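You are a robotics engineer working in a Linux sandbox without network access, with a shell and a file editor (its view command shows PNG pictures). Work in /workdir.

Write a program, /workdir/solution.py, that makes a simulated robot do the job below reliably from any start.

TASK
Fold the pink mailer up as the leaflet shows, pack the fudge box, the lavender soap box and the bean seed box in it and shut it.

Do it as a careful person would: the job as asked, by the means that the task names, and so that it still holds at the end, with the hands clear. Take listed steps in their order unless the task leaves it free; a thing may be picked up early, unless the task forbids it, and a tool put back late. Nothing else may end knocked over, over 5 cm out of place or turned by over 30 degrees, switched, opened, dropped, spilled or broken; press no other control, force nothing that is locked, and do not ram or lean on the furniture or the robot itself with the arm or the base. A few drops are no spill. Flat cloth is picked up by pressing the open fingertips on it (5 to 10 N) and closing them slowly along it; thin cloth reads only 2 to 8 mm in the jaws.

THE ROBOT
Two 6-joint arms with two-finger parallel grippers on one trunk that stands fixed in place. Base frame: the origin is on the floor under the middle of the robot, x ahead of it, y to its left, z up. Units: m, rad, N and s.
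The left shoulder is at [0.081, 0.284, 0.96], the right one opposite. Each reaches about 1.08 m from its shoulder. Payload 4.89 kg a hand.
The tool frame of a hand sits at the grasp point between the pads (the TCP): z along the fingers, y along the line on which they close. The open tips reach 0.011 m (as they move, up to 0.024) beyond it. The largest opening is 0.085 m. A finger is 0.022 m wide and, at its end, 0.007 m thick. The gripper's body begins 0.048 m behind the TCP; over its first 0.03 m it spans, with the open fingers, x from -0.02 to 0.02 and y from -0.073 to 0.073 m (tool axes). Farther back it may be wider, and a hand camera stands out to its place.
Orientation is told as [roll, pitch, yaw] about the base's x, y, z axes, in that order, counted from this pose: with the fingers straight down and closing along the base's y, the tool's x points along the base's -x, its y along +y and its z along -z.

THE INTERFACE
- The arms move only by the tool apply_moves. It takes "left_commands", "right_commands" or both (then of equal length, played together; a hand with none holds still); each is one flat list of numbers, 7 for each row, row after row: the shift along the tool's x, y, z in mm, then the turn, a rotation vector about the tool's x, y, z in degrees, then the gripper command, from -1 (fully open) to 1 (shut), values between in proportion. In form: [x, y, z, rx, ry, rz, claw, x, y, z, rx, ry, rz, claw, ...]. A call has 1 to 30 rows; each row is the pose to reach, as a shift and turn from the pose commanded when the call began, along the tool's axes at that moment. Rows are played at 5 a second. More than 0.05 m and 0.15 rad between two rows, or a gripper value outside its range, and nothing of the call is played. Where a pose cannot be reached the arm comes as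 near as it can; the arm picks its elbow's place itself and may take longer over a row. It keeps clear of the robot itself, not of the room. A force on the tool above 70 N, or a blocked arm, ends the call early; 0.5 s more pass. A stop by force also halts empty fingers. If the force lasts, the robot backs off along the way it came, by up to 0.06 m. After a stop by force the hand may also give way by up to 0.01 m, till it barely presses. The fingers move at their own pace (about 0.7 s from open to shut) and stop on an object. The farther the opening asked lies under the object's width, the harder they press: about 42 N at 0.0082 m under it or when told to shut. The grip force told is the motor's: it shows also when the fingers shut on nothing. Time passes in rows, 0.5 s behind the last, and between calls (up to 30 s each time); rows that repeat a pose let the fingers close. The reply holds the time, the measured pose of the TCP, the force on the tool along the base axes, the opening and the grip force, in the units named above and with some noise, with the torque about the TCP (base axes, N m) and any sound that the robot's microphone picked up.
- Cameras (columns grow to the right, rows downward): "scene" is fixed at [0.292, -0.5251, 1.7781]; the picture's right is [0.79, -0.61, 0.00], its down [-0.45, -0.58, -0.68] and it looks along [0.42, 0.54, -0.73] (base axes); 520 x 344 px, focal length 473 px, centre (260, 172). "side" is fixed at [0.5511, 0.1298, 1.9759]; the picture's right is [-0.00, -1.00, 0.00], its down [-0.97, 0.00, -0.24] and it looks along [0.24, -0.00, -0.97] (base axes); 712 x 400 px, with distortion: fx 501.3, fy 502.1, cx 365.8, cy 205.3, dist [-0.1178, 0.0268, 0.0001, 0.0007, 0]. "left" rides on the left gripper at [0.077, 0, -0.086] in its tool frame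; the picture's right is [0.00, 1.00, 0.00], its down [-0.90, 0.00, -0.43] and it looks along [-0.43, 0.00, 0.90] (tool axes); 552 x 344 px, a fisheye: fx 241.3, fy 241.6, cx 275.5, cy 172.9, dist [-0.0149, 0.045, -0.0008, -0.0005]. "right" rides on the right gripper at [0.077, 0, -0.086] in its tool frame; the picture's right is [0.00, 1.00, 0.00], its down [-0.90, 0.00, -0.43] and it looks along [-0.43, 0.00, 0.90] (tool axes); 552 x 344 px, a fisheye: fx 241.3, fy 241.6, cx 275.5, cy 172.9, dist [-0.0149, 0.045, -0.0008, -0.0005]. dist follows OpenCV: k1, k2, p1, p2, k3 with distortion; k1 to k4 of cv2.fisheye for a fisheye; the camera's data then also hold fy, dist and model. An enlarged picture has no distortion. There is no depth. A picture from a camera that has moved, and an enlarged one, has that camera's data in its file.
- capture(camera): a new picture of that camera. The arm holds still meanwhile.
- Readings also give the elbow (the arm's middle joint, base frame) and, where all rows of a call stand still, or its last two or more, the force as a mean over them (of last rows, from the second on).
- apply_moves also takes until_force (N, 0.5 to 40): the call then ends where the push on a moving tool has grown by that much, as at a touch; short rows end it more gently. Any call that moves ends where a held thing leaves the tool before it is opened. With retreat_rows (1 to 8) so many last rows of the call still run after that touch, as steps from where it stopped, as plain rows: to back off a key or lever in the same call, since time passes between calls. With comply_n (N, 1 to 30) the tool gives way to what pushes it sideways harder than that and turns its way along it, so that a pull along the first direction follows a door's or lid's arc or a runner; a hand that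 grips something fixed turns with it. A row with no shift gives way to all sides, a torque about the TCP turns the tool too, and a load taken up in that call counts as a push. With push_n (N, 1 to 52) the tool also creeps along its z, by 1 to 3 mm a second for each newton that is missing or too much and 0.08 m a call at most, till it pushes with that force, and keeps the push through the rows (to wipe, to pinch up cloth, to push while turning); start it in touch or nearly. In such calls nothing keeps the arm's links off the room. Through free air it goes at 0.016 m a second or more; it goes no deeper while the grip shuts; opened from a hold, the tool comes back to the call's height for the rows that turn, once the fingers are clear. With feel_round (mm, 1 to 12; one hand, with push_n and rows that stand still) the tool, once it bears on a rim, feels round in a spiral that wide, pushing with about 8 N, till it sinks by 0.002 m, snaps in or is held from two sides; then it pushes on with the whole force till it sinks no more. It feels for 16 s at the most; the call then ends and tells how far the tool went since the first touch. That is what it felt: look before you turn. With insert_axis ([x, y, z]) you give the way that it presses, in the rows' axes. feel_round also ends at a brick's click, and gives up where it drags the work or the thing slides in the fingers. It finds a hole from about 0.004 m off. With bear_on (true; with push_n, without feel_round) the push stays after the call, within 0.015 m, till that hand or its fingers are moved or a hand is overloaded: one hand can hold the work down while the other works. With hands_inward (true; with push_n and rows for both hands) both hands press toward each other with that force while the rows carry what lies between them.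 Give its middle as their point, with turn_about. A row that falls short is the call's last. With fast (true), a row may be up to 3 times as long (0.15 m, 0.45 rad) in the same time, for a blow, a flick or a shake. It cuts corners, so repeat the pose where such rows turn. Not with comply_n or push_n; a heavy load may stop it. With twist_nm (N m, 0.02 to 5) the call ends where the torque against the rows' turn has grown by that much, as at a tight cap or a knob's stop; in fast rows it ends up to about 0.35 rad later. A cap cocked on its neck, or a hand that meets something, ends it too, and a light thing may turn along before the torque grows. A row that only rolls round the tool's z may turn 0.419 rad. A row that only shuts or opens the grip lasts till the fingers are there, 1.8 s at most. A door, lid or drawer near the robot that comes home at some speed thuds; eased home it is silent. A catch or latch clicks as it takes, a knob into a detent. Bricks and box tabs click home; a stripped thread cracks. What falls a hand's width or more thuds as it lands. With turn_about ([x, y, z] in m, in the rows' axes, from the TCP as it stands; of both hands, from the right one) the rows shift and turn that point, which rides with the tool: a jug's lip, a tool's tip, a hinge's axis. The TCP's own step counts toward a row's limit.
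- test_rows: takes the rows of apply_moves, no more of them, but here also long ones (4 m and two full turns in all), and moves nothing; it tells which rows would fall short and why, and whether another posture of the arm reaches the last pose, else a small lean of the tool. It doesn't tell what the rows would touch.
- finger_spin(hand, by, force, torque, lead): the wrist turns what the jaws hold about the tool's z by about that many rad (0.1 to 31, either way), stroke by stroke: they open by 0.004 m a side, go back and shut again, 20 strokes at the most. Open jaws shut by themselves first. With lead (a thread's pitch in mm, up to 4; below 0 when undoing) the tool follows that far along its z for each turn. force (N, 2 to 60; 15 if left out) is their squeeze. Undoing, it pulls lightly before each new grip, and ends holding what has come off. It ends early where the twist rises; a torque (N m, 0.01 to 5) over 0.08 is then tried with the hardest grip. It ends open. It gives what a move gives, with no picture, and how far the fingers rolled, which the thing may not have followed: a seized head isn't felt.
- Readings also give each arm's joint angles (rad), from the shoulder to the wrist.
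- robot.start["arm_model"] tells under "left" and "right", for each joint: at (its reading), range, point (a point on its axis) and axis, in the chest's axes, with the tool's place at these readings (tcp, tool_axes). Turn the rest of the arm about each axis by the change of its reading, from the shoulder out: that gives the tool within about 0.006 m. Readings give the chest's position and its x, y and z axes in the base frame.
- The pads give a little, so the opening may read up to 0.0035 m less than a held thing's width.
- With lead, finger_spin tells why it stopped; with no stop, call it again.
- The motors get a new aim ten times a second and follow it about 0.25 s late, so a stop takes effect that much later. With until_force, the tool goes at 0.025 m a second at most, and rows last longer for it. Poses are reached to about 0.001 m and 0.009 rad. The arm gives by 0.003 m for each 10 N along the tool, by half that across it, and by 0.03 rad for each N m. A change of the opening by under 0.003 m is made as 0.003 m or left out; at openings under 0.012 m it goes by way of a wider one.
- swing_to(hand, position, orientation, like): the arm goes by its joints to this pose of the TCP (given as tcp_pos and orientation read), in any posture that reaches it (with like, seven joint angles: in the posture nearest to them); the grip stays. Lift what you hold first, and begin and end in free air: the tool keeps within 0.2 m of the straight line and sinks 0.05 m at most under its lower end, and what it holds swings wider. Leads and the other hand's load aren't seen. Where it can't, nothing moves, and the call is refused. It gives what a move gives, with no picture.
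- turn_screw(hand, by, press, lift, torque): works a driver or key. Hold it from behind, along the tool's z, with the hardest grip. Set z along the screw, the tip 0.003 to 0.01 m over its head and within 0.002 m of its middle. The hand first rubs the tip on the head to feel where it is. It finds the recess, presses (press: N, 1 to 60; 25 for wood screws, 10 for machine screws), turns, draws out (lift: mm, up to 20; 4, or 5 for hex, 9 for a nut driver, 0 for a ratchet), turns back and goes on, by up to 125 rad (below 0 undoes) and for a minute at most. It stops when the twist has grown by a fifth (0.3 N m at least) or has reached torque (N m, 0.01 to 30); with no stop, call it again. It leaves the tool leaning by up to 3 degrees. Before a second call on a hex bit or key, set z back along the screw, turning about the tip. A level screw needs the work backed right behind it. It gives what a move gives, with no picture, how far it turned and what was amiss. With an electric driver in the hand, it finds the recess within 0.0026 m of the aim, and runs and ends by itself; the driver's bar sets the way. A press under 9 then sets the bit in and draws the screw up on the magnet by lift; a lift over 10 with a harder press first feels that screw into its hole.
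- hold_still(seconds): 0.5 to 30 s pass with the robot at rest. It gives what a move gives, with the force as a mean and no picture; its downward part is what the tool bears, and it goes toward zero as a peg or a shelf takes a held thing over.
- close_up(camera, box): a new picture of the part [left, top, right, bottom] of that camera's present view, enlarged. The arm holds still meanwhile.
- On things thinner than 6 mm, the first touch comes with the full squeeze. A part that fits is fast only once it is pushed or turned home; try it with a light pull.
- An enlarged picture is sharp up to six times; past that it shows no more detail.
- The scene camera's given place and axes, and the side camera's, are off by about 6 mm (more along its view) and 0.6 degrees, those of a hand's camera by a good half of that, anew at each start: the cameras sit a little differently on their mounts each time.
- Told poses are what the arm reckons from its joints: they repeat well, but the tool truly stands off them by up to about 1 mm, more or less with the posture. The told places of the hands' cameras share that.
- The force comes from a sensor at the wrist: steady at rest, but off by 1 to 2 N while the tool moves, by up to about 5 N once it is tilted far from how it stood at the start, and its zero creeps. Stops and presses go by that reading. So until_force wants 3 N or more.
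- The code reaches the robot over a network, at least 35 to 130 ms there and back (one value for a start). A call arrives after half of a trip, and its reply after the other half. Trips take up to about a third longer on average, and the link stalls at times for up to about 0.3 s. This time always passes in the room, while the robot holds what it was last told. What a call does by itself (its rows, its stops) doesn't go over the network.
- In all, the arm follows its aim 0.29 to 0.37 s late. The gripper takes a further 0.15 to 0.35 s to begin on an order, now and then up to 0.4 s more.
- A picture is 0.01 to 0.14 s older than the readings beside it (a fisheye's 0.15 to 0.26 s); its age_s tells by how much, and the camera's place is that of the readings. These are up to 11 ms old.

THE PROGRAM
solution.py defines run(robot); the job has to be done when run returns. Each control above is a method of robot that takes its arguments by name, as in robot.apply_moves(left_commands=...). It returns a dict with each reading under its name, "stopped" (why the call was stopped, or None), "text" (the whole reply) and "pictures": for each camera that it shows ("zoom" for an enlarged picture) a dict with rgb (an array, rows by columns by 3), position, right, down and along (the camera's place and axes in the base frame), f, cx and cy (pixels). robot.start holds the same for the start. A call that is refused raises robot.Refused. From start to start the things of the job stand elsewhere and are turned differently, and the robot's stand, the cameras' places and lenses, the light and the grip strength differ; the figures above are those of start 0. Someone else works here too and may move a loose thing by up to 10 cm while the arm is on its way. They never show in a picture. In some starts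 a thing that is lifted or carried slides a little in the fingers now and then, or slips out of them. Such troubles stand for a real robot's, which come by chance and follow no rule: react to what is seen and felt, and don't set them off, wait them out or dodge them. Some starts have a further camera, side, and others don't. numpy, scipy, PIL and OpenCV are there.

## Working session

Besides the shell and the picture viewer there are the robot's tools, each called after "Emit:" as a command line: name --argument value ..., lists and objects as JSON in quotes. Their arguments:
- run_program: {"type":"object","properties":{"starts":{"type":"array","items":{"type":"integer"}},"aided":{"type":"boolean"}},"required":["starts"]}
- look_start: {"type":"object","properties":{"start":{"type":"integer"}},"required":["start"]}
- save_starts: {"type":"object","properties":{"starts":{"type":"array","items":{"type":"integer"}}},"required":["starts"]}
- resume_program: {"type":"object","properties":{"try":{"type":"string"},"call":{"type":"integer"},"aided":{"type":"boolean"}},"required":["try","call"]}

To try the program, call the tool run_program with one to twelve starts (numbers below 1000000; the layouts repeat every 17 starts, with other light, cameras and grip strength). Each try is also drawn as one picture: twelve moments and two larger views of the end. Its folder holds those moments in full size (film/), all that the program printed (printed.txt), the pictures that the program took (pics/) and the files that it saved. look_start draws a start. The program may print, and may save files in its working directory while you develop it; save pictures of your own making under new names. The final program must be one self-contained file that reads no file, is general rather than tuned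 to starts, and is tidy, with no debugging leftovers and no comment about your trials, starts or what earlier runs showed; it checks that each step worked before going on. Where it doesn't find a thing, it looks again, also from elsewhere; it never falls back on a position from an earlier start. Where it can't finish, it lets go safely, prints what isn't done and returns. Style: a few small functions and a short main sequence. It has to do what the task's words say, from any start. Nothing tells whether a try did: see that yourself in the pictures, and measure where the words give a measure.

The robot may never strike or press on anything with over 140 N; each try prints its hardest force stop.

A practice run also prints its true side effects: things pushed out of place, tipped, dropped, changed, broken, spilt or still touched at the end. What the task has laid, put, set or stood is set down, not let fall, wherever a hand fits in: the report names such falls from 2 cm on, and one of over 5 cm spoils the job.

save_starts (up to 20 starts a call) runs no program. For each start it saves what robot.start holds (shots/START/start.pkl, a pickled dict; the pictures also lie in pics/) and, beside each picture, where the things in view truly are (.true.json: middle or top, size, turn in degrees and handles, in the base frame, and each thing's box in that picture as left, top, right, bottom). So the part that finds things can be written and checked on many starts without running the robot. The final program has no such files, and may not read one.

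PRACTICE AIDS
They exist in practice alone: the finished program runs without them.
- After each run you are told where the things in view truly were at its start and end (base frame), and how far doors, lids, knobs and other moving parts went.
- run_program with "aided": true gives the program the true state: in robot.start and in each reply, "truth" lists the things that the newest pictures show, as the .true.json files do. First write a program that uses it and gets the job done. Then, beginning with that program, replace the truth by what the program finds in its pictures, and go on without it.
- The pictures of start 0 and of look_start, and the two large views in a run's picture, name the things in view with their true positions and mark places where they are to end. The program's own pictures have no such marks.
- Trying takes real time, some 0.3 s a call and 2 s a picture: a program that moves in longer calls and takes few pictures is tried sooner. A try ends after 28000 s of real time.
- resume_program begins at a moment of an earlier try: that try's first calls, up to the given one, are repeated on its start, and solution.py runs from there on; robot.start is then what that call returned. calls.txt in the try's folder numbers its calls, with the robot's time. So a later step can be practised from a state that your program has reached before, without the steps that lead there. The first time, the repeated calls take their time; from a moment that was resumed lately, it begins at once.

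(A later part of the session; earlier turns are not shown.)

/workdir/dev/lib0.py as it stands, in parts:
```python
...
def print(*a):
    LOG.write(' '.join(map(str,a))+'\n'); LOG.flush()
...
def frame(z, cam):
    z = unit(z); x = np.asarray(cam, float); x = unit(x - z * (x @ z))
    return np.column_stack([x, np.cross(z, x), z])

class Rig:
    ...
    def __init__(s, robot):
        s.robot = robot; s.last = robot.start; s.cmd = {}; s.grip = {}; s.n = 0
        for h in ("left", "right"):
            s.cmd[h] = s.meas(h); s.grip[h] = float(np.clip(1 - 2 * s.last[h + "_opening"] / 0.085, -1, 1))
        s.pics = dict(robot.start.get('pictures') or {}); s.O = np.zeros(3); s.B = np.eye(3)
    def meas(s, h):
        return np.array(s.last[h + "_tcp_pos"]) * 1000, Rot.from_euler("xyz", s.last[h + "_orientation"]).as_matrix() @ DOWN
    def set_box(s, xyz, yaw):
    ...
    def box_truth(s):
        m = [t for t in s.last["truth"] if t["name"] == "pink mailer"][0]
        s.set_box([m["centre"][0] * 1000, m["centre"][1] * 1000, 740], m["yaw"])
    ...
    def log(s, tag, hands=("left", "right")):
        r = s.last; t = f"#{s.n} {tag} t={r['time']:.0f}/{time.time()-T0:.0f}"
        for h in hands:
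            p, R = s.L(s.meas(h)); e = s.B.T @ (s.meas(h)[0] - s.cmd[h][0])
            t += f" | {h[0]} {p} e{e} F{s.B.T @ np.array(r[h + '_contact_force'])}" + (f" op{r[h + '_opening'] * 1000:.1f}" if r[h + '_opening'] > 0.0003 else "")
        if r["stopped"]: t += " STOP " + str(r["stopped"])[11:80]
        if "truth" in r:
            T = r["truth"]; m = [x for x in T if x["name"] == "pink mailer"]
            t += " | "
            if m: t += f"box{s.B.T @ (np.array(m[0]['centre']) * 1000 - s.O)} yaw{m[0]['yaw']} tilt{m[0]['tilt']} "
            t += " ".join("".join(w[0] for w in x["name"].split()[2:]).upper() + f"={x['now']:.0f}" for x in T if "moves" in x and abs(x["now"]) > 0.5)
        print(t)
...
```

View /workdir/my/grip.png

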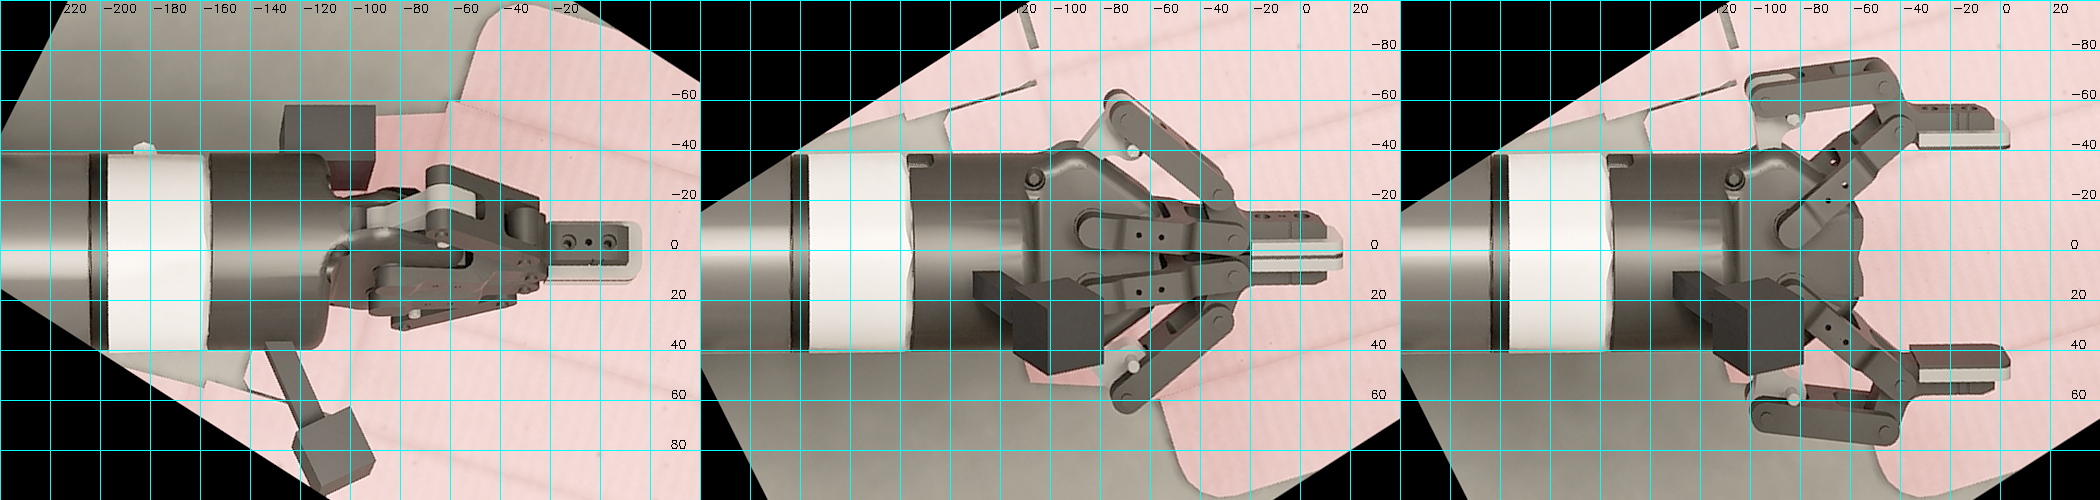

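```bash
cd /workdir/dev; cat > sim.py <<'E'
"""my own rough replica of the blank and the grippers, for designing motions"""
import numpy as np, mujoco, pickle, cv2
from scipy.spatial import ConvexHull
from scipy.spatial.transform import Rotation as Rot
DOWN=np.diag([-1.,1,-1]); TH=1.4
def rect(u0,u1,v0,v1): return [(u0,v0),(u1,v0),(u1,v1),(u0,v1)]
def mir(P,su=1,sv=1): return [(a*su,b*sv) for a,b in P]
EAR=[(94.8,114.3),(119.7,112),(143.7,98.3),(143.7,60.5),(140,57),(94.8,57)]
WING=[(86.8,213.3),(139.7,194.7),(139.7,163),(114.3,132.3),(102,123.3),(86.8,118.7)]
# name: parent, hinge point, axis, crease length, polygons
PAN={'base':(None,(0,0),None,0,[rect(-88.7,88.7,-54,54)]+[mir(p,s) for s in(1,-1) for p in (rect(93.3,98.3,-54,54),rect(88.7,93.3,-17,17),rect(88.7,93.3,39.3,54),rect(88.7,93.3,-54,-39.3))]),
 'front wall':('base',(0,-54),(-1,0),190,[rect(-94.8,94.8,-116.3,-54)]),
 'back wall':('base',(0,54),(1,0),190,[rect(-94.8,94.8,54,117)]),
 'lid':('back wall',(0,117),(1,0),174,[rect(-86.8,86.8,117,221.5)]),
 'tuck':('lid',(0,221.5),(1,0),164,[[(-82,221.5),(82,221.5),(82,255),(76,270),(60,277),(-60,277),(-76,270),(-82,255)]])}
for s,n in((1,'right'),(-1,'left')):
    PAN[n+' front ear']=('front wall',(94.8*s,-85),(0,-s),57,[mir(EAR,s,-1)])
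    PAN[n+' back ear']=('back wall',(94.8*s,85),(0,-s),57,[mir(EAR,s)])
    PAN[n+' lid wing']=('lid',(86.8*s,165),(0,-s),95,[mir(WING,s)])
    PAN[n+' outer wall']=('base',(98.3*s,0),(0,-s),108,[mir(rect(98.3,161.2,-55,55),s)])
    PAN[n+' wall top']=(n+' outer wall',(161.2*s,0),(0,-s),102,[mir(rect(161.2,168.2,-51,51),s)])
    PAN[n+' inner wall']=(n+' wall top',(168.2*s,0),(0,-s),102,[mir([(168.2,-51),(227.8,-48.2),(227.8,48.2),(168.2,51)],s)]+[mir(rect(226,230.5,18.5,38),s,t) for t in(1,-1)])
def prism(P,z0,z1): return np.array([(a,b,z) for a,b in P for z in(z0,z1)],float)
def boxv(x0,x1,y0,y1,z0,z1): return prism(rect(x0,x1,y0,y1),z0,z1)
def slab(P,hx): return np.array([(x,a,b) for a,b in P for x in(-hx,hx)],float)
def stadium(a,b,r): return [(p[0]+r*np.cos(t),p[1]+r*np.sin(t)) for p in(a,b) for t in np.arange(8)*np.pi/4]
def cyl(r,z0,z1): return prism([(r*np.cos(t),r*np.sin(t)) for t in np.arange(12)*np.pi/6],z0,z1)
def f(v): return ' '.join('%.6g'%x for x in np.ravel(v))
class Refused(Exception): pass
def opening(q): return 2*(13.2+37*np.cos(q)-44*np.sin(q)-7.5)
QS=np.linspace(-0.02,0.95,200); QSHUT=np.interp(0,-opening(QS),QS)
class Sim:
    Refused=Refused
    def __init__(s,centre,yaw,edge,start=10,mu=0.5,items=(),ty=1.6e-3):
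        s.ty=ty; s.meshes=[]; s.info={}
        st=pickle.load(open(f'/workdir/shots/{start}/start.pkl','rb')); s.arm=st['arm_model']; s.chest=np.array(st['chest position'])
        s.q={h:np.array(s.arm[h]['at']) for h in('left','right')}
        def geom(V,col,name,extra=''):
            n=f'{name}#{len(s.meshes)}'; s.meshes.append(f'<mesh name="{n}" vertex="{f(np.array(V)/1000)}"/>'); s.info[n]=(np.array(V)/1000,col)
            return f'<geom name="{n}" type="mesh" mesh="{n}" {extra}/>'
        def panel(n):
            par,p,ax,L,polys=PAN[n]; pp=PAN[par][1] if par else (0,0)
            x=f'<body name="{n}" pos="{f(np.r_[np.subtract(p,pp),0]/1000)}"><joint name="{n}" axis="{ax[0]} {ax[1]} 0" damping="{L*4e-5}" armature="2e-5"/>' if par else f'<body name="base" pos="{centre[0]/1000} {centre[1]/1000} 0.7414" euler="0 0 {yaw}"><freejoint/>'
            col=(200,170,240) if 'ear' not in n and 'wing' not in n else (150,150,250)
            if 'inner' in n or n=='tuck': col=(230,150,210)
            for P in polys: x+=geom(prism([np.subtract(q,p) for q in P],-TH,TH),col,n,'density="160" contype="1" conaffinity="1"')
            return x+''.join(panel(c) for c in PAN if PAN[c][0]==n)+'</body>'
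        eq='';act=''
        def hand(h):
            nonlocal eq,act
            ct=2 if h=='left' else 4
            G=f'contype="{ct}" conaffinity="{7-ct}" priority="1" friction="{mu}" density="1500"'; c=(90,90,90) if h=='left' else (120,90,60); o=np.array([0,0,40.])
            x=f'<body name="{h}" gravcomp="1">'+''.join(f'<joint name="{h}{a}" type="slide" axis="{f(np.eye(3)[i])}" stiffness="2600" damping="160" armature="1"/>' for i,a in enumerate('xyz'))+f'<joint name="{h}r" type="ball" stiffness="33" damping="2" armature="0.01"/>'
            for V,n in((slab([(-15,-48),(15,-48),(42,-80),(42,-103),(-42,-103),(-42,-80)],19),'palm'),(cyl(39,-260,-103),'wrist'),(boxv(65,97,-14,14,-116,-84),'camera'),(np.r_[boxv(38,40,-5,5,-128,-116),boxv(68,70,-5,5,-112,-100)],'stalk'),(boxv(-58,-25,-20,20,-120,-83),'backbox')):
                x+=geom(V+o,c,f'{h} {n}',G)
            for k,m in enumerate((1,-1)):
                M=np.array([1,m,1]); J=f'axis="{m} 0 0" armature="0.003" damping="0.1"'
                x+=f'<body gravcomp="1" pos="{f((np.array([0,30.6,-83.1])*M+o)/1000)}"><joint name="{h}o{k}" {J}/>'+geom(slab(stadium((31.5,-4.1),(37.6,43.5),7),13.5)*M,c,f'{h} coupler',G)+geom(slab(stadium((0,0),(31.5,-4.1),5),6)*M,c,f'{h} driver',G)+'</body>'
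                x+=f'<body gravcomp="1" pos="{f((np.array([0,13.2,-77.1])*M+o)/1000)}"><joint name="{h}s{k}" {J}/>'+geom(slab(stadium((0,0),(37,44),6),19.5)*M,c,f'{h} link',G)
                x+=f'<body gravcomp="1" pos="{f(np.array([0,37,44])*M/1000)}"><joint name="{h}f{k}" {J}/>'
                x+=geom(boxv(-11,11,-7.5,-1,6.6,44.1)*M,(200,200,200),f'{h} pad',G)+geom(slab([(-2,4),(6,4),(6,38.4),(-2,39)],8)*M,c,f'{h} backing',G)+geom(slab(stadium((0,0),(18,-6.5),6),13)*M,c,f'{h} follower',G)+'</body></body>'
            for j,sg in(('o0',1),('o1',1),('s1',1),('f0',-1),('f1',-1)): eq+=f'<joint joint1="{h}{j}" joint2="{h}s0" polycoef="0 {sg} 0 0 0" solref="0.003 1" solimp="0.99 0.999 0.001"/>'
            act+=f'<position name="{h}" joint="{h}s0" kp="65" kv="1.5" forcerange="-4.8 4.8"/>'
            return x+'</body>'
        its=''.join(f'<body name="{n}" pos="{p[0]/1000} {p[1]/1000} 0.749" euler="0 0 {p[2]}"><freejoint/>'+geom(boxv(-a/2,a/2,-b/2,b/2,-9,9),(60,220,220),n,'density="700"')+'</body>' for n,(a,b),p in items)
        body=geom(boxv(edge,edge+750,-650,650,715,740),(150,160,150),'table')+panel('base')+hand('left')+hand('right')+its
        xml=f'<mujoco><option timestep="0.001" integrator="implicitfast" cone="elliptic" impratio="10"/><default><geom friction="{mu}" solref="0.003 1" solimp="0.98 0.998 0.001"/></default><asset>{"".join(s.meshes)}</asset><worldbody>{body}</worldbody><equality>{eq}</equality><actuator>{act}</actuator></mujoco>'
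        s.m=m=mujoco.MjModel.from_xml_string(xml); s.d=d=mujoco.MjData(m); s.items=items
        s.hn=[n for n in PAN if n!='base']; s.hj=np.array([m.joint(n).id for n in s.hn]); s.ha=m.jnt_qposadr[s.hj]
        s.Ty=np.array([PAN[n][3] for n in s.hn])*ty; s.rest=np.zeros(len(s.hn)); s.top=np.zeros(len(s.hn)); s.relax=np.zeros(len(s.hn))
        s.cmd={};s.aim={};s.g={};s.ga={}; s.adr={h:m.jnt_qposadr[m.joint(h+'x').id] for h in('left','right')}
        for h in('left','right'):
            s.cmd[h]=(np.array(st[h+'_tcp_pos']),Rot.from_euler('xyz',st[h+'_orientation']).as_matrix()@DOWN); s.g[h]=-1; s.ga[h]=0.
            s.aim[h]=s.pq(*s.cmd[h]); d.qpos[s.adr[h]:s.adr[h]+7]=s.aim[h]
        s.faces={}; s.shots=[]; s.touch={}; s.warn=set(); s.gname=[m.geom(i).name.split('#')[0] for i in range(m.ngeom)]
        s.play({h:[s.aim[h]] for h in s.aim},{h:[-1] for h in s.aim},0.1); s.start=s.reply()
    def save(s): return pickle.dumps((s.d.time,s.d.qpos.copy(),s.d.qvel.copy(),s.rest,s.top,s.relax,s.cmd,s.aim,s.g,s.ga,s.q))
    def load(s,b):
        s.d.time,s.d.qpos[:],s.d.qvel[:],s.rest,s.top,s.relax,s.cmd,s.aim,s.g,s.ga,s.q=pickle.loads(b); s.tick(); s.start=s.reply()
    def pq(s,p,R):
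        q=Rot.from_matrix(R).as_quat(); return np.r_[p-R[:,2]*0.04,q[3],q[:3]]
    def tick(s):
        m,d=s.m,s.d; th=np.degrees(d.qpos[s.ha]); s.top=np.maximum(s.top,abs(th))
        back=np.maximum(13,5+0.45*s.top); e=th-s.rest; fwd=e*np.where(s.rest<0,-1,1)>0
        s.relax+=(np.where(fwd&(abs(e)>0.8*back*(1-s.relax)),0.18,s.relax)-s.relax)*0.01/6
        lim=np.where(fwd,back*(1-s.relax),15); s.rest=th-np.clip(e,-lim,lim)
        m.jnt_stiffness[s.hj]=s.Ty/np.radians(back); m.qpos_spring[s.ha]=np.radians(s.rest)
        for i,h in enumerate(('left','right')):
            m.qpos_spring[s.adr[h]:s.adr[h]+7]=s.aim[h]
            w=85*(1-s.g[h])/2 if s.g[h]<0.99 else -9; t=np.interp(-w,-opening(QS),QS); s.ga[h]+=np.clip(t-s.ga[h],-0.012,0.012); d.ctrl[i]=s.ga[h]
        mujoco.mj_step(m,d,10)
    def force(s,h):
        m,d=s.m,s.d; F=np.zeros(3); w=np.zeros(6)
        for i in range(d.ncon):
            c=d.contact[i]; a,b=s.gname[c.geom1],s.gname[c.geom2]
            sg=[n.split()[0]==h and n not in PAN for n in(a,b)]
            if sg[0]!=sg[1]:
                mujoco.mj_contactForce(m,d,i,w); F+=(1 if sg[1] else -1)*(c.frame.reshape(3,3).T@w[:3])
        return F
    def contacts(s):
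        m,d=s.m,s.d; w=np.zeros(6); out={}
        for i in range(d.ncon):
            c=d.contact[i]; k=tuple(sorted((s.gname[c.geom1],s.gname[c.geom2]))); mujoco.mj_contactForce(m,d,i,w); out[k]=out.get(k,0)+w[0]
        return out
    def play(s,P,G,tail=0.5,dur=None,until=None):
        hs=list(P); n=len(P[hs[0]]); prev={h:s.pq(*s.cmd[h]) for h in hs}; F0={h:s.force(h) for h in hs}
        for k in range(n+1):
            N=int((dur[k] if dur else 0.2)*100) if k<n else int(tail*100); kk=min(k,n-1)
            for h in hs:
                s.g[h]=G[h][kk]
                if P[h][kk][3:]@prev[h][3:]<0: P[h][kk][3:]*=-1
                if s.aim[h][3:]@prev[h][3:]<0: s.aim[h][3:]*=-1
            for j in range(N):
                for h in hs:
                    t=prev[h]+(P[h][kk]-prev[h])*(j+1)/N; a=s.aim[h]+(t-s.aim[h])*0.09; a[3:]/=np.linalg.norm(a[3:]); s.aim[h]=a
                s.tick()
                if j%5==4:
                    for c,v in s.contacts().items(): s.touch[c]=max(s.touch.get(c,0),v)
                    for h in hs:
                        F=s.force(h)
                        if np.linalg.norm(F)>70 or (until and np.linalg.norm(F-F0[h])>until):
                            for x in hs:
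                                s.cmd[x]=s.pose(x); s.aim[x]=s.pq(*s.cmd[x])
                            for _ in range(50): s.tick()
                            return f"stopped in row {kk+1} ({h} hand): force"
            prev={h:P[h][kk] for h in hs}
    def pose(s,h):
        b=s.d.body(h); R=b.xmat.reshape(3,3).copy(); return b.xpos+R[:,2]*0.04,R
    def fk(s,h,q):
        A=s.arm[h]; R=np.eye(3); t=np.zeros(3); pts=[];axs=[]
        for i in(0,1,3,4,5,6):
            a,p=np.array(A['axis'][i]),np.array(A['point'][i]); pts.append(R@p+t+s.chest); axs.append(R@a)
            Q=cv2.Rodrigues(a*(q[i]-A['at'][i]))[0]; t=t+R@(p-Q@p); R=R@Q
        return R@A['tcp']+t+s.chest,R@np.array(A['tool_axes']).T,np.array(pts),np.array(axs)
    def ik(s,h,p,R):
        q=s.q[h].copy(); I=[0,1,3,4,5,6]
        for it in range(30):
            p0,R0,pts,ax=s.fk(h,q); e=np.r_[p-p0,cv2.Rodrigues(R@R0.T)[0].ravel()]
            if abs(e).max()<2e-4: break
            J=np.r_[np.cross(ax,p0-pts).T,ax.T]; dq=np.linalg.solve(J.T@J+1e-5*np.eye(6),J.T@e); q[I]+=dq*min(1,0.3/abs(dq).max())
        else: s.warn.add(f'{h} unreachable')
        if abs(q-s.q[h]).max()>0.6: s.warn.add(f'{h} joint jump')
        s.q[h]=q; r=np.array(s.arm[h]['range'])
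        for i in I:
            if not r[i,0]+0.05<q[i]<r[i,1]-0.05: s.warn.add(f'{h} joint{i} limit')
        if abs(np.sin(q[5]))<0.2: s.warn.add(f'{h} wrist singular')
    def links(s,h):
        p,R,P,A=s.fk(h,s.q[h]); e=P[2]-A[2]*((P[2]-P[4])@A[2]); w=P[3]
        sh=P[1]+A[1]*((P[2]-P[1])@A[1]); el=P[2]+A[2]*((P[4]-P[2])@A[2])*1.0; w1=P[3]+A[3]*((P[4]-P[3])@A[3])*0
        return [(sh,P[2],0.055),(P[2],el,0.058),(el,P[4],0.04),(P[4],P[3],0.042),(P[4],P[5],0.042),(P[5],p-R[:,2]*0.11,0.04)]
    def apply_moves(s,left_commands=None,right_commands=None,until_force=None,**kw):
        P={};G={};end={};dur=None
        for h,c in(('left',left_commands),('right',right_commands)):
            if c is None: continue
            c=np.reshape(c,(-1,7)); p0,R0=s.cmd[h]; P[h]=[];G[h]=c[:,6]; last=(p0,R0)
            assert len(c)<=30 and abs(c[:,6]).max()<=1.000001
            dur=dur or [0.2]*len(c)
            for k,r in enumerate(c):
                p,R=p0+R0@r[:3]/1000,R0@Rot.from_rotvec(np.radians(r[3:6])).as_matrix(); P[h].append(s.pq(p,R)); s.ik(h,p,R)
                dp=np.linalg.norm(p-last[0]); da=Rot.from_matrix(last[1].T@R).magnitude(); assert dp<0.0501 and da<0.42,(dp,da)
                if until_force: dur[k]=max(dur[k],dp/0.025)
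                if dp<1e-6 and da<1e-6 and abs(r[6]-(c[k-1,6] if k else s.g[h]))>0.05: dur[k]=max(dur[k],0.7)
                last=(p,R)
            end[h]=last
        stop=s.play(P,G,dur=dur,until=until_force)
        if not stop: s.cmd.update(end)
        return s.reply(stop)
    def hold_still(s,seconds):
        for _ in range(int(seconds*100)): s.tick()
        return s.reply()
    def reply(s,stop=None):
        d=s.d; r={'stopped':stop,'time':d.time,'text':'','pictures':{}}
        for h in('left','right'):
            p,R=s.pose(h); r[h+'_tcp_pos']=p; r[h+'_orientation']=Rot.from_matrix(R@DOWN).as_euler('xyz'); r[h+'_contact_force']=s.force(h); r[h+'_torque']=np.zeros(3)
            r[h+'_opening']=max(0,opening(d.joint(h+'s0').qpos[0]))/1000; r[h+'_joint angles']=s.q[h]
        T=[]
        for n,b in [('pink mailer','base')]+[(i[0],i[0]) for i in s.items]:
            R=d.body(b).xmat.reshape(3,3); T.append({'name':n,'centre':d.body(b).xpos.copy(),'yaw':round(np.degrees(np.arctan2(R[1,0],R[0,0])),1),'tilt':int(np.degrees(np.arccos(min(1,R[2,2]))))})
        r['truth']=T+[{'name':'pink mailer '+n,'moves':'turns','now':np.degrees(a)} for n,a in zip(s.hn,d.qpos[s.ha])]
        r['arm_model']=s.arm; r['chest position']=s.chest
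        return r
    def report(s,thr=0.3):
        out=[f'{a}~{b}:{v:.0f}' for (a,b),v in s.touch.items() if v>thr and not('table' in(a,b) and (a in PAN or b in PAN))]
        out=[o.replace('left ','L').replace('right ','R').replace(' wall','W') for o in out]+sorted(s.warn); s.touch={}; s.warn=set(); return ' '.join(out)
    def render(s,look,az,el,half=0.2,W=480,H=360,arms=False):
        az,el=np.radians([az,el]); z=np.array([np.cos(az)*np.cos(el),np.sin(az)*np.cos(el),-np.sin(el)]); x=np.array([np.sin(az),-np.cos(az),0]); C=np.array([x,np.cross(z,x),z]); k=W/2/half
        img=np.full((H,W,3),255,np.uint8); zb=np.full((H,W),9.,'f4'); ids=np.zeros((H,W),int); n=0; solids=[]
        for name,(V,col) in s.info.items():
            b=s.d.body(s.m.geom(name).bodyid[0]); solids.append((name,V,col,b.xmat.reshape(3,3),b.xpos))
        if arms:
            for h in s.q:
                for i,(a,b,r) in enumerate(s.links(h)):
                    u=b-a; L=np.linalg.norm(u); Q=Rot.align_vectors([u],[[0,0,1]])[0].as_matrix(); solids.append((f'a{h}{i}',cyl(r,-r*.8,L+r*.8),(230,210,190),Q,a))
        for name,V,col,R,t in solids:
            if name not in s.faces:
                hull=ConvexHull(V); E=np.unique(hull.equations.round(6),axis=0); s.faces[name]=[(e[:3],V[abs(V@e[:3]+e[3])<5e-6]) for e in E]
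            for nrm,Pts in s.faces[name]:
                nn=C@R@nrm
                if nn[2]>-1e-3 or len(Pts)<3: continue
                Q=(Pts@R.T+t-look)@C.T; px=Q[:,:2]*k+[W/2,H/2]; x0,y0=np.maximum(px.min(0).astype(int),0); x1,y1=np.minimum(px.max(0).astype(int)+2,[W,H])
                if x1<=x0 or y1<=y0: continue
                mask=np.zeros((y1-y0,x1-x0),np.uint8); cv2.fillConvexPoly(mask,cv2.convexHull(((px-[x0,y0])*16).astype(np.int32)),1,shift=4)
                X,Y=np.meshgrid((np.arange(x0,x1)-W/2)/k,(np.arange(y0,y1)-H/2)/k); Z=np.clip((nn@Q[0]-nn[0]*X-nn[1]*Y)/nn[2],Q[:,2].min(),Q[:,2].max())
                ok=(mask>0)&(Z<zb[y0:y1,x0:x1]); n+=1; zb[y0:y1,x0:x1][ok]=Z[ok]; ids[y0:y1,x0:x1][ok]=n
                img[y0:y1,x0:x1][ok]=np.minimum(255,np.array(col)*(0.6+0.5*abs(nn@[0.35,0.5,0.8])))
        e=np.zeros((H,W),bool); e[1:]|=ids[1:]!=ids[:-1]; e[:,1:]|=ids[:,1:]!=ids[:,:-1]; img[e]=img[e]*0.55
        return img
    def shot(s,tag,views=((-35,30),),half=0.22,at=(0,0,0.06),arms=False):
        for az,el in views:
            im=s.render(s.d.body('base').xpos+at,az,el,half,arms=arms); cv2.putText(im,tag,(4,16),0,0.5,(0,0,200),1); s.shots.append(im)
    def sheet(s,cols=4,path='/workdir/my/s.png'):
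        if not s.shots: return
        I=s.shots+[np.zeros_like(s.shots[0])]*(-len(s.shots)%cols); cv2.imwrite(path,np.vstack([np.hstack(I[i:i+cols]) for i in range(0,len(I),cols)]))
E
cat > loc.py <<'E'
import sys,time,builtins,os; sys.path.insert(0,'/workdir/dev')
from sim import *
def env(*files):
    os.chdir('/tmp'); ns={}
    for fn in files:
        exec(compile(open('/workdir/dev/'+fn).read(),fn,'exec'),ns); ns['print']=builtins.print
    return ns
E
python3 - <<'E'
import sys; sys.path.insert(0,'/workdir/dev')
from loc import *
ns=env('lib0.py','e11.py')
S=Sim((638,23),-87,565)
old=ns['Rig'].log
def log(g,tag,h=('left','right')): old(g,tag,h); print('      ',S.report())
ns['Rig'].log=log; ns['Rig'].snap=lambda g,*a: S.shot('x',arms=True,half=0.5)
ns['main'](S); S.shot('end'); S.sheet(3)
E
```

```text
#1  t=3/1 | l [-0. 35. -8.] e[-0. -0.  0.] F[0. 0. 0.] op85.0 | r [  20.3 -149.9  -24.8] e[0.2 0.1 0.2] F[0. 0. 0.] op85.0 | box[-0.  -0.   1.4] yaw-87.0 tilt0 
       
#2 press t=5/1 | l [ -0.   35.  -10.5] e[-0.  -0.  13.5] F[ 0.  0. 35.] op86.0 | r [  18.  -112.6  -24.2] e[ 0. -0. -0.] F[0. 0. 0.] op85.0 | box[ 0.  -0.   1.4] yaw-87.0 tilt0 
       base~Lpad:39
#3 to 90 t=9/3 | r [ 18.  -61.8  46.4] e[ 0.  -0.1 -0. ] F[0. 0. 0.] op85.0 | box[ 0.  -0.   1.4] yaw-87.0 tilt0 
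       base~Lpad:54
     Ft -0.3
#4 hold t=10/3 | l [ -0.   35.  -10.7] e[-0.  -0.  13.3] F[-0.  -0.  34.6] op86.5 | r [ 18.  -61.7  46.4] e[ 0. -0. -0.] F[0. 0. 0.] op85.0 | box[ 0.  -0.   1.4] yaw-87.0 tilt0 
       
     Ft -0.3
#5 hold t=13/4 | l [ -0.   35.  -10.7] e[-0.  -0.  13.3] F[-0.  -0.1 34.6] op86.6 | r [ 18.  -61.7  46.4] e[ 0. -0. -0.] F[0. 0. 0.] op85.0 | box[ 0.  -0.   1.5] yaw-87.0 tilt0 
       
     Ft -0.3
#6 hold t=23/8 | l [ -0.   34.9 -10.7] e[-0.  -0.1 13.3] F[-0.  -0.1 34.5] op86.6 | r [ 18.  -61.7  46.4] e[ 0. -0. -0.] F[0. 0. 0.] op85.0 | box[ 0.  -0.   1.4] yaw-87.0 tilt0 
       
     Ft -0.3
#7 hold t=39/14 | l [ -0.   34.9 -10.7] e[-0.  -0.1 13.3] F[-0.  -0.2 34.5] op86.6 | r [ 18.  -61.7  46.4] e[ 0. -0. -0.] F[0. 0. 0.] op85.0 | box[ 0.  -0.1  1.4] yaw-87.0 tilt0 
       
     Ft -0.3
#8 to 30 t=41/15 | r [  18.  -108.1   17.6] e[0. 0. 0.] F[0. 0. 0.] op85.0 | box[ 0.  -0.1  1.4] yaw-87.0 tilt0 
       base~Lpad:35
     Ft -0.3
#9 hold t=44/16 | l [ -0.   34.9 -10.7] e[-0.  -0.1 13.3] F[-0.  -0.2 34.6] op86.6 | r [  18.  -108.1   17.6] e[0. 0. 0.] F[0. 0. 0.] op85.0 | box[ 0.  -0.1  1.5] yaw-87.0 tilt0 
       
#10 to 90 t=46/17 | r [ 18.  -61.8  46.4] e[ 0.  -0.1 -0. ] F[0. 0. 0.] op85.0 | box[ 0.  -0.1  1.5] yaw-87.0 tilt0 
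       base~Lpad:46
     Ft -0.3
#11 to 30 t=49/18 | r [  18.  -108.1   17.6] e[0. 0. 0.] F[0. 0. 0.] op85.0 | box[ 0.  -0.1  1.4] yaw-87.0 tilt0 
       base~Lpad:54
     Ft -0.3
#12 to 90 t=51/19 | r [ 18.  -61.8  46.4] e[ 0.  -0.1 -0. ] F[0. 0. 0.] op85.0 | box[ 0.  -0.1  1.4] yaw-87.0 tilt0 
       base~Lpad:46
     Ft -0.3
#13 to 30 t=53/20 | r [  18.  -108.1   17.6] e[0. 0. 0.] F[0. 0. 0.] op85.0 | box[ 0.  -0.1  1.4] yaw-87.0 tilt0 
       base~Lpad:41
     Ft -0.3
#14 to 90 t=56/20 | r [ 18.  -61.8  46.4] e[ 0.  -0.1 -0. ] F[0. 0. 0.] op85.0 | box[ 0.  -0.1  1.4] yaw-87.0 tilt0 
       base~Lpad:36
     Ft -0.3
#15 to 30 t=58/21 | r [  18.  -108.1   17.6] e[0. 0. 0.] F[0. 0. 0.] op85.0 | box[ 0.  -0.1  1.4] yaw-87.0 tilt0 
       base~Lpad:46
     Ft -0.3
#16 to 130 t=61/23 | r [ 18.  -26.7  34.7] e[ 0. -0.  0.] F[0. 0. 0.] op85.0 | box[ 0.  -0.1  1.4] yaw-87.0 tilt0 
       base~Lpad:38
     Ft -0.3
#17 hold t=81/30 | l [ -0.   34.9 -10.7] e[-0.  -0.1 13.3] F[-0.  -0.2 34.5] op86.6 | r [ 18.  -26.7  34.7] e[ 0. -0.  0.] F[0. 0. 0.] op85.0 | box[ 0.  -0.1  1.4] yaw-87.0 tilt0 
       
     Ft -0.3
#18 to 55 t=84/31 | r [ 18.  -92.4  35.9] e[0.  0.1 0. ] F[0. 0. 0.] op85.0 | box[ 0.  -0.1  1.4] yaw-87.0 tilt0 
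       base~Lpad:46
     Ft -0.3
#19 hold t=89/33 | l [ -0.   34.9 -10.7] e[-0.  -0.1 13.3] F[-0.  -0.2 34.5] op86.6 | r [ 18.  -92.4  35.8] e[0. 0. 0.] F[0. 0. 0.] op85.0 | box[ 0.  -0.1  1.4] yaw-87.0 tilt0 
       
#20 to 90 t=91/34 | r [ 18.  -61.8  46.4] e[ 0.  -0.1 -0. ] F[0. 0. 0.] op85.0 | box[ 0.  -0.1  1.4] yaw-87.0 tilt0 
       base~Lpad:35
     Ft -0.3
#21 hold t=92/34 | l [ -0.   34.9 -10.7] e[-0.  -0.1 13.3] F[-0.  -0.2 34.5] op86.6 | r [ 18.  -61.7  46.4] e[ 0. -0. -0.] F[0. 0. 0.] op85.0 | box[ 0.  -0.1  1.4] yaw-87.0 tilt0 
       
     Ft -0.3
#22 to 55 t=93/35 | r [ 18.  -92.4  35.9] e[0.  0.1 0. ] F[0. 0. 0.] op85.0 | box[ 0.  -0.1  1.4] yaw-87.0 tilt0 
       base~Lpad:35
     Ft -0.3
#23  t=99/37 | r [124.5 -94.4  -9.2] e[-4.4 -4.4  5.4] F[ -8.3 -11.4  12.6] op86.1 | box[ 1.5 -4.4  8.1] yaw-88.2 tilt7 FW=-43 BW=7 RFE=1
       base~Lpad:55 frontW~Rpad:32 right joint4 limit right joint6 limit
#24  t=100/37 | l [-58.3  35.2  -4.4] e[1.3 0.2 3.6] F[1.8 0.8 9.1] op85.6 | box[ -3.4 -11.3   9.3] yaw-84.9 tilt4 FW=-44 BW=1 L=1 RFE=1 LBE=4 LLW=2 LOW=4
       base~Lpad:38 frontW~Rpad:17 backW~Lpad:4
#25  t=102/38 | l [-58.2  35.1  -8.5] e[ 1.4  0.3 15.5] F[ 2.5  2.  41. ] op86.5 | box[ -2.9 -11.2   8.7] yaw-84.9 tilt6 FW=-47 BW=7 RFE=3 LBE=1 LLW=1 LOW=1
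       base~Lpad:32 frontW~Rpad:13 LouterW~Lpad:12
#26 ear 40 t=103/39 | r [132.8 -90.   12. ] e[ 0.  0. -0.] F[0. 0. 0.] op85.0 | box[ -2.5 -10.7   3.4] yaw-84.4 tilt2 FW=-15 BW=2 RFE=1
       base~Lpad:35 frontW~Rpad:13 LouterW~Lpad:12 right joint4 limit right joint6 limit
#27 ear 85 t=105/39 | r [110.3 -90.1  36.1] e[ 0.  0. -0.] F[0. 0. 0.] op85.0 | box[ -2.6 -10.8   3.4] yaw-84.5 tilt1 FW=-15 BW=2 RFE=1
       base~Lpad:31 LouterW~Lpad:7 right joint4 limit right joint6 limit
#28 ear 115 t=106/40 | r [ 93.3 -90.1  40.3] e[ 0.  0. -0.] F[0. 0. 0.] op85.0 | box[ -2.6 -10.9   3.4] yaw-84.5 tilt1 FW=-15 BW=2 RFE=1
       base~Lpad:31 LouterW~Lpad:7 right joint4 limit right joint6 limit
#29 ear 145 t=108/40 | r [ 74.6 -90.1  35.2] e[ 0. -0.  0.] F[0. 0. 0.] op85.0 | box[ -2.7 -11.    3.4] yaw-84.5 tilt1 FW=-15 BW=2 RFE=1
       base~Lpad:31 LouterW~Lpad:7 right joint4 limit right joint6 limit
#30 back t=110/41 | r [132.8 -90.   12.1] e[-0.  -0.   0.1] F[0. 0. 0.] op85.0 | box[ -2.7 -11.1   3.3] yaw-84.5 tilt1 FW=-15 BW=2 RFE=1
       base~Lpad:31 LouterW~Lpad:7 right joint4 limit right joint6 limit
#31  t=112/41 | l [-329.7    0.   136.9] e[ 0.3  0.  -0.1] F[0. 0. 0.] op85.0 | r [ 132.8 -174.    11.9] e[0. 0. 0.] F[0. 0. 0.] op85.0 | box[ -3.1 -11.8   5.2] yaw-84.8 tilt1 FW=-22 BW=1 L=1 RFE=1 LLW=1
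       base~Lpad:24 LouterW~Lpad:6 right joint4 limit right joint6 limit
#32 pose x t=118/41 | r [ -0. 100. 200.] e[-0.  0.  0.] F[0. 0. 0.] op85.0 | box[ -3.1 -11.9   5.2] yaw-84.8 tilt1 FW=-22 BW=1 RFE=1 LLW=1
       right joint4 limit right joint6 limit
#33 pose y t=121/42 | r [  0. 100. 200.] e[0. 0. 0.] F[0. 0. 0.] op85.0 | box[ -3.1 -12.    5.2] yaw-84.8 tilt1 FW=-22 BW=1 RFE=1 LLW=1
       right joint6 limit
[0.7 0.  0.9] [ 1.6  1.6 -0.2]
#34 open t=122/42 | r [  0. 100. 200.] e[0. 0. 0.] F[0. 0. 0.] op85.0 | box[ -3.1 -12.    5.2] yaw-84.8 tilt1 FW=-22 BW=1 RFE=1 LLW=1
       right joint6 limitlib0.py:62: UserWarning: Gimbal lock detected. Setting third angle to zero since it is not possible to uniquely determine all angles.
  s.last = s.robot.apply_moves(**args, **kw); s.n += 1
```

```bash
cd /workdir/dev; python3 - <<'E'
s=open('sim.py').read()
s=s.replace('''            n=f'{name}#{len(s.meshes)}'; s.meshes.append(f'<mesh name="{n}" vertex="{f(np.array(V)/1000)}"/>'); s.info[n]=(np.array(V)/1000,col)
''','''            V=np.array(V)/1000; n=f'{name}#{len(s.info)}'; s.info[n]=(V,col); lo,hi=V.min(0),V.max(0)
            if len(V)==8 and ((abs(V-lo)<1e-9)|(abs(V-hi)<1e-9)).all(): return f'<geom name="{n}" type="box" pos="{f((lo+hi)/2)}" size="{f((hi-lo)/2)}" {extra}/>'
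            s.meshes.append(f'<mesh name="{n}" vertex="{f(V)}"/>')
''')
s=s.replace('''for P in polys: x+=geom(prism([np.subtract(q,p) for q in P],-TH,TH),col,n,'density="160" contype="1" conaffinity="1"')''',
'''for i,P in enumerate(polys): x+=geom(prism([np.subtract(q,p) for q in P],-TH,TH),col,n,f'density="160" contype="1" conaffinity="{9 if i==0 and "top" not in n else 1}"')''')
s=s.replace('''(150,160,150),'table')''','''(150,160,150),'table','contype="8" conaffinity="6"')''').replace('''n,'density="700"')''','''n,'density="700" contype="1" conaffinity="9"')''')
s=s.replace('timestep="0.001"','timestep="0.002" iterations="20" tolerance="1e-6"').replace('solref="0.003 1"','solref="0.005 1"').replace('mujoco.mj_step(m,d,10)','mujoco.mj_step(m,d,5)').replace('solimp="0.98 0.998 0.001"','solimp="0.99 0.999 0.001"')
s=s.replace("def tick(s):","def tick(s,fast=1):").replace("*0.01/6","*0.01*fast/6").replace("for _ in range(int(seconds*100)): s.tick()","for _ in range(50): s.tick(seconds*2)\n        s.d.time+=seconds-0.5")
s=s.replace("import numpy as np,","import warnings; warnings.simplefilter('ignore')\nimport numpy as np,")
open('sim.py','w').write(s)
E
python3 - <<'E' | cut -c1-230
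import sys; sys.path.insert(0,'/workdir/dev')
from loc import *
ns=env('lib0.py','e11.py')
S=Sim((638,23),-87,565); S.g['right']=1; S.hold_still(1); S.hold_still(1); S.start=S.reply()
old=ns['Rig'].log
def log(g,tag,h=('left','right')):
    if g.n in (3,8,16,18,26,29,30): old(g,tag,h); print('      ',S.report(),S.q['right'].round(2).tolist())
ns['Rig'].log=log; ns['Rig'].snap=lambda g,*a: S.shot('x',arms=True,half=0.5)
pr=print; ns['print']=lambda *a: None if 'Ft' in str(a[0]) else pr(*a)
ns['main'](S); S.shot('end'); S.sheet(3)
E
```

```text
#3 to 90 t=11/2 | r [ 18.  -64.   45.4] e[ 0.  -2.2 -0.9] F[ 0.  -5.2 -1.7] | box[0.1 0.1 1.4] yaw-87.0 tilt0 FW=87
       base~Lpad:36 frontW~Rpad:6 [0.67, 0.85, 0.0, 2.02, 3.73, 2.07, 0.39]
#8 to 30 t=43/3 | r [  18.  -108.1   17.6] e[0. 0. 0.] F[0. 0. 0.] | box[0.2 0.3 1.4] yaw-87.0 tilt0 FW=51
       base~Lpad:34 frontW~Rpad:5 [0.73, 0.9, 0.0, 2.08, 3.82, 2.11, 0.43]
#16 to 130 t=63/6 | r [ 17.9 -29.1  36.6] e[-0.1 -2.4  1.9] F[-0.1 -5.9  5.1] | box[0.2 0.4 1.4] yaw-86.9 tilt0 FW=127
       base~Lpad:34 frontW~Rpad:8 [0.63, 0.9, 0.0, 1.94, 3.71, 2.04, 0.36]
#18 to 55 t=86/7 | r [ 18.  -92.4  35.9] e[0.  0.1 0. ] F[0. 0. 0.] | box[0.2 0.4 1.4] yaw-86.9 tilt0 FW=76
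       base~Lpad:34 frontW~Rpad:8 [0.71, 0.86, 0.0, 2.07, 3.78, 2.1, 0.42]
#26 ear 40 t=101/9 | r [133.2 -54.   38.4] e[ 0.3 -1.3 -0.5] F[ 0.7 -2.6 -1. ] | box[0.2 0.5 1.4] yaw-86.9 tilt0 FW=95 RFE=13
       base~Lpad:34 frontW~Rpad:1 LouterW~Lpad:17 Rfront ear~Rpad:3 [0.33, 0.52, 0.0, 1.99, 2.75, 1.64, 0.27]
#29 ear 145 t=106/10 | r [ 75.6 -29.8  44.9] e[1.  0.3 0.2] F[2.1 0.6 0.6] | box[0.1 0.6 1.4] yaw-86.9 tilt0 FW=71 RFE=136
       base~Lpad:18 Rfront ear~Rpad:3 LouterW~Lpad:17 Rbacking~Rfront ear:6 [0.42, 0.59, 0.0, 1.83, 2.66, 1.66, 0.36]
#30 back t=108/10 | r [132.8 -52.5  38.9] e[-0.   0.1  0. ] F[0. 0. 0.] | box[0.1 0.5 1.4] yaw-87.0 tilt0 FW=76 RFE=77
       base~Lpad:18 Rbacking~Rfront ear:3 LouterW~Lpad:17 [0.33, 0.52, 0.0, 1.99, 2.75, 1.64, 0.27]
[0.7 0.  0.9] [ 1.6  1.6 -0.2]
```

View /workdir/my/s.png

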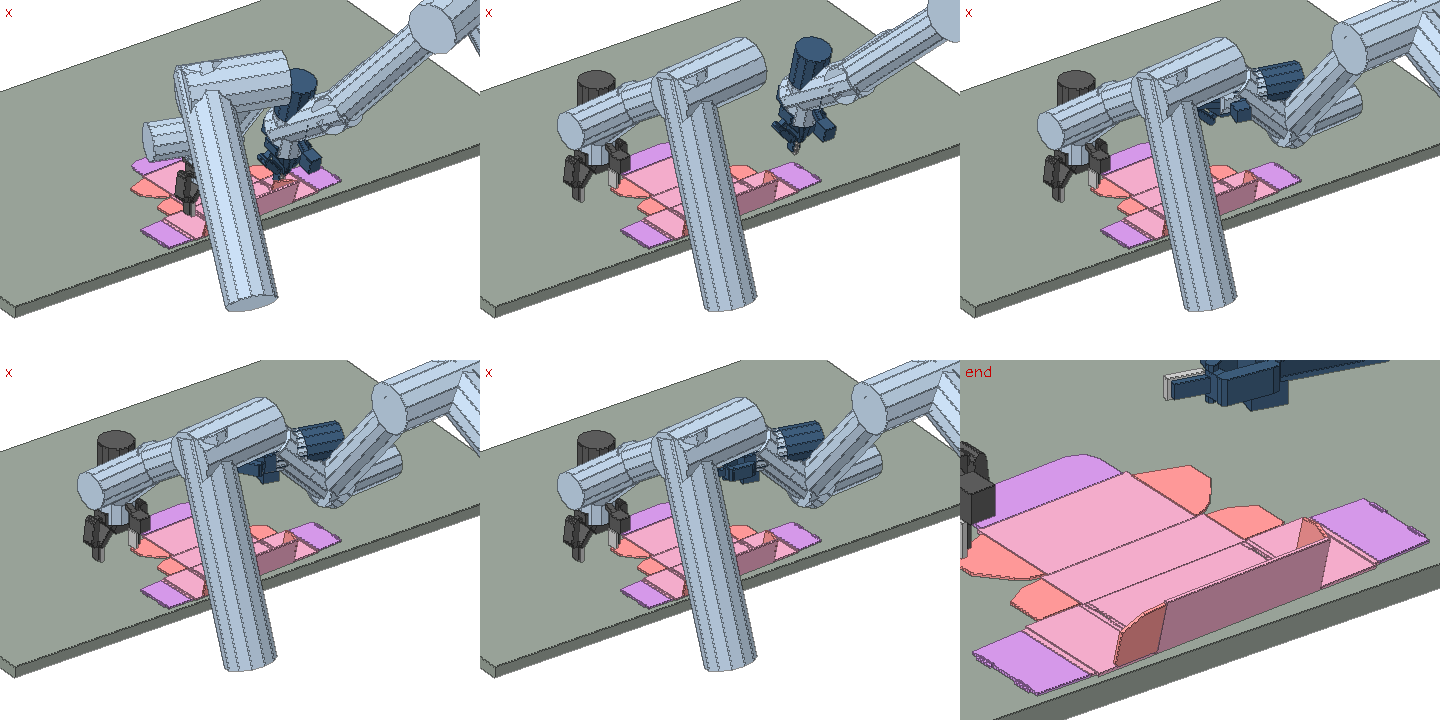

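```bash
cd /workdir/dev; python3 - <<'E' | cut -c1-230
import sys; sys.path.insert(0,'/workdir/dev')
from loc import *
ns=env('lib0.py'); frame=ns['frame']; np.set_printoptions(precision=2)
for k in range(17):
    st=pickle.load(open(f'/workdir/shots/{k}/start.pkl','rb')); print(k,st['chest position'],st['arm_model']['right']['point'][0],'side' in st['pictures'],end=' | ')
print()
S=Sim((638,23),-87,565)
q0=S.q['right'].copy()
from scipy.spatial.transform import Slerp
def test(tag,p,R):
    S.q['right']=q0.copy(); p0,R0=S.cmd['right']; sl=Slerp([0,1],Rot.from_matrix([R0,R]))
    p=np.array(p)/1000-R[:,2]*0.024
    for t in np.linspace(0,1,20): S.ik('right',p0+(p-p0)*t,sl(t).as_matrix())
    P=S.fk('right',S.q['right'])[2]
    print(tag,S.q['right'][[0,1,3,4,5,6]],'w1',P[3],P[4],'el',P[2],S.report())
for x in (555,610):
  for yaw in (-30,0,30):
    for phi in (70,90):
        s,c=np.sin(np.radians(phi)),np.cos(np.radians(phi)); z=[s*np.cos(np.radians(yaw)),s*np.sin(np.radians(yaw)),-c]
        test(f'x{x} yaw{yaw} phi{phi}',(x,-200,741),frame(z,[0,0,-1]))
for phi in (45,60,75):
    s,c=np.sin(np.radians(phi)),np.cos(np.radians(phi))
    test(f'side phi{phi}',(800,-70,760),frame([0,s,-c],[-1,0,0]))
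    test(f'side phi{phi}',(600,-70,760),frame([0,s,-c],[-1,0,0]))
E
```

```text
0 [-0.0001, -0.0, 0.96] [0.06, -0.42, 0.0] True | 1 [0.0, -0.0, 0.9599] [0.06, -0.42, 0.0] True | 2 [-0.0001, 0.0, 0.96] [0.06, -0.42, 0.0] True | 3 [0.0001, -0.0001, 0.9598] [0.06, -0.42, 0.0] True | 4 [0.0002, -0.0, 0.9598] [0.0
x555 yaw-30 phi70 [0.58 1.12 2.08 4.09 2.57 0.6 ] w1 [ 0.36 -0.22  0.75] [ 0.29 -0.11  0.75] el [ 0.37 -0.2   1.15] 
x555 yaw-30 phi90 [ 0.62  1.4   1.74  4.71  2.71 -0.  ] w1 [ 0.4  -0.17  0.64] [ 0.32 -0.07  0.64] el [ 0.4  -0.17  1.03] 
x555 yaw0 phi70 [0.31 1.22 2.27 4.69 1.86 0.11] w1 [ 0.31 -0.33  0.74] [ 0.27 -0.21  0.74] el [ 0.44 -0.29  1.11] 
x555 yaw0 phi90 [0.33 1.45 2.04 5.06 1.9  0.  ] w1 [ 0.33 -0.32  0.64] [ 0.29 -0.2   0.64] el [ 0.46 -0.28  1.01] right joint4 limit
x555 yaw30 phi70 [-0.14  1.27  2.37  4.77  0.95 -0.26] w1 [ 0.28 -0.44  0.74] [ 0.3  -0.32  0.74] el [ 0.46 -0.47  1.09] right joint4 limit
x555 yaw30 phi90 [-0.18  1.5   2.12  5.19  0.86  0.  ] w1 [ 0.3  -0.46  0.64] [ 0.32 -0.33  0.64] el [ 0.48 -0.49  0.99] right joint4 limit
x610 yaw-30 phi70 [0.52 1.13 1.97 4.04 2.52 0.53] w1 [ 0.41 -0.21  0.75] [ 0.34 -0.1   0.75] el [ 0.39 -0.22  1.14] 
x610 yaw-30 phi90 [ 0.55  1.4   1.64  4.62  2.64 -0.  ] w1 [ 0.45 -0.18  0.64] [ 0.38 -0.07  0.64] el [ 0.41 -0.2   1.03] 
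x610 yaw0 phi70 [0.26 1.18 2.17 4.56 1.82 0.09] w1 [ 0.36 -0.33  0.74] [ 0.33 -0.21  0.74] el [ 0.44 -0.31  1.12] 
x610 yaw0 phi90 [0.28 1.42 1.94 4.94 1.85 0.  ] w1 [ 0.38 -0.32  0.64] [ 0.34 -0.2   0.64] el [ 0.46 -0.3   1.02] right joint4 limit
x610 yaw30 phi70 [-0.12  1.2   2.25  4.59  0.97 -0.25] w1 [ 0.34 -0.45  0.74] [ 0.35 -0.32  0.74] el [ 0.45 -0.46  1.11] 
x610 yaw30 phi90 [-0.15  1.44  2.01  5.02  0.9   0.  ] w1 [ 0.36 -0.46  0.64] [ 0.38 -0.33  0.64] el [ 0.48 -0.48  1.01] right joint4 limit
side phi45 [0.04 0.97 1.32 2.32 0.79 0.05] w1 [ 0.7  -0.39  0.94] [ 0.7  -0.26  0.94] el [ 0.41 -0.4   1.2 ] 
side phi45 [0.05 0.68 1.98 2.71 0.79 0.07] w1 [ 0.51 -0.39  0.94] [ 0.5  -0.26  0.94] el [ 0.33 -0.4   1.29] 
side phi60 [-0.02  1.03  1.34  2.34  0.52 -0.04] w1 [ 0.7  -0.43  0.9 ] [ 0.7 -0.3  0.9] el [ 0.42 -0.42  1.18] 
side phi60 [-0.03  0.77  2.    2.73  0.52 -0.05] w1 [ 0.5  -0.42  0.9 ] [ 0.5 -0.3  0.9] el [ 0.36 -0.42  1.26] 
side phi75 [-0.06  1.11  1.32  2.23  0.27 -0.21] w1 [ 0.7  -0.45  0.85] [ 0.7  -0.32  0.85] el [ 0.44 -0.43  1.15] 
side phi75 [-0.08  0.87  1.98  2.58  0.27 -0.29] w1 [ 0.49 -0.45  0.86] [ 0.5  -0.32  0.86] el [ 0.39 -0.44  1.23] 
```

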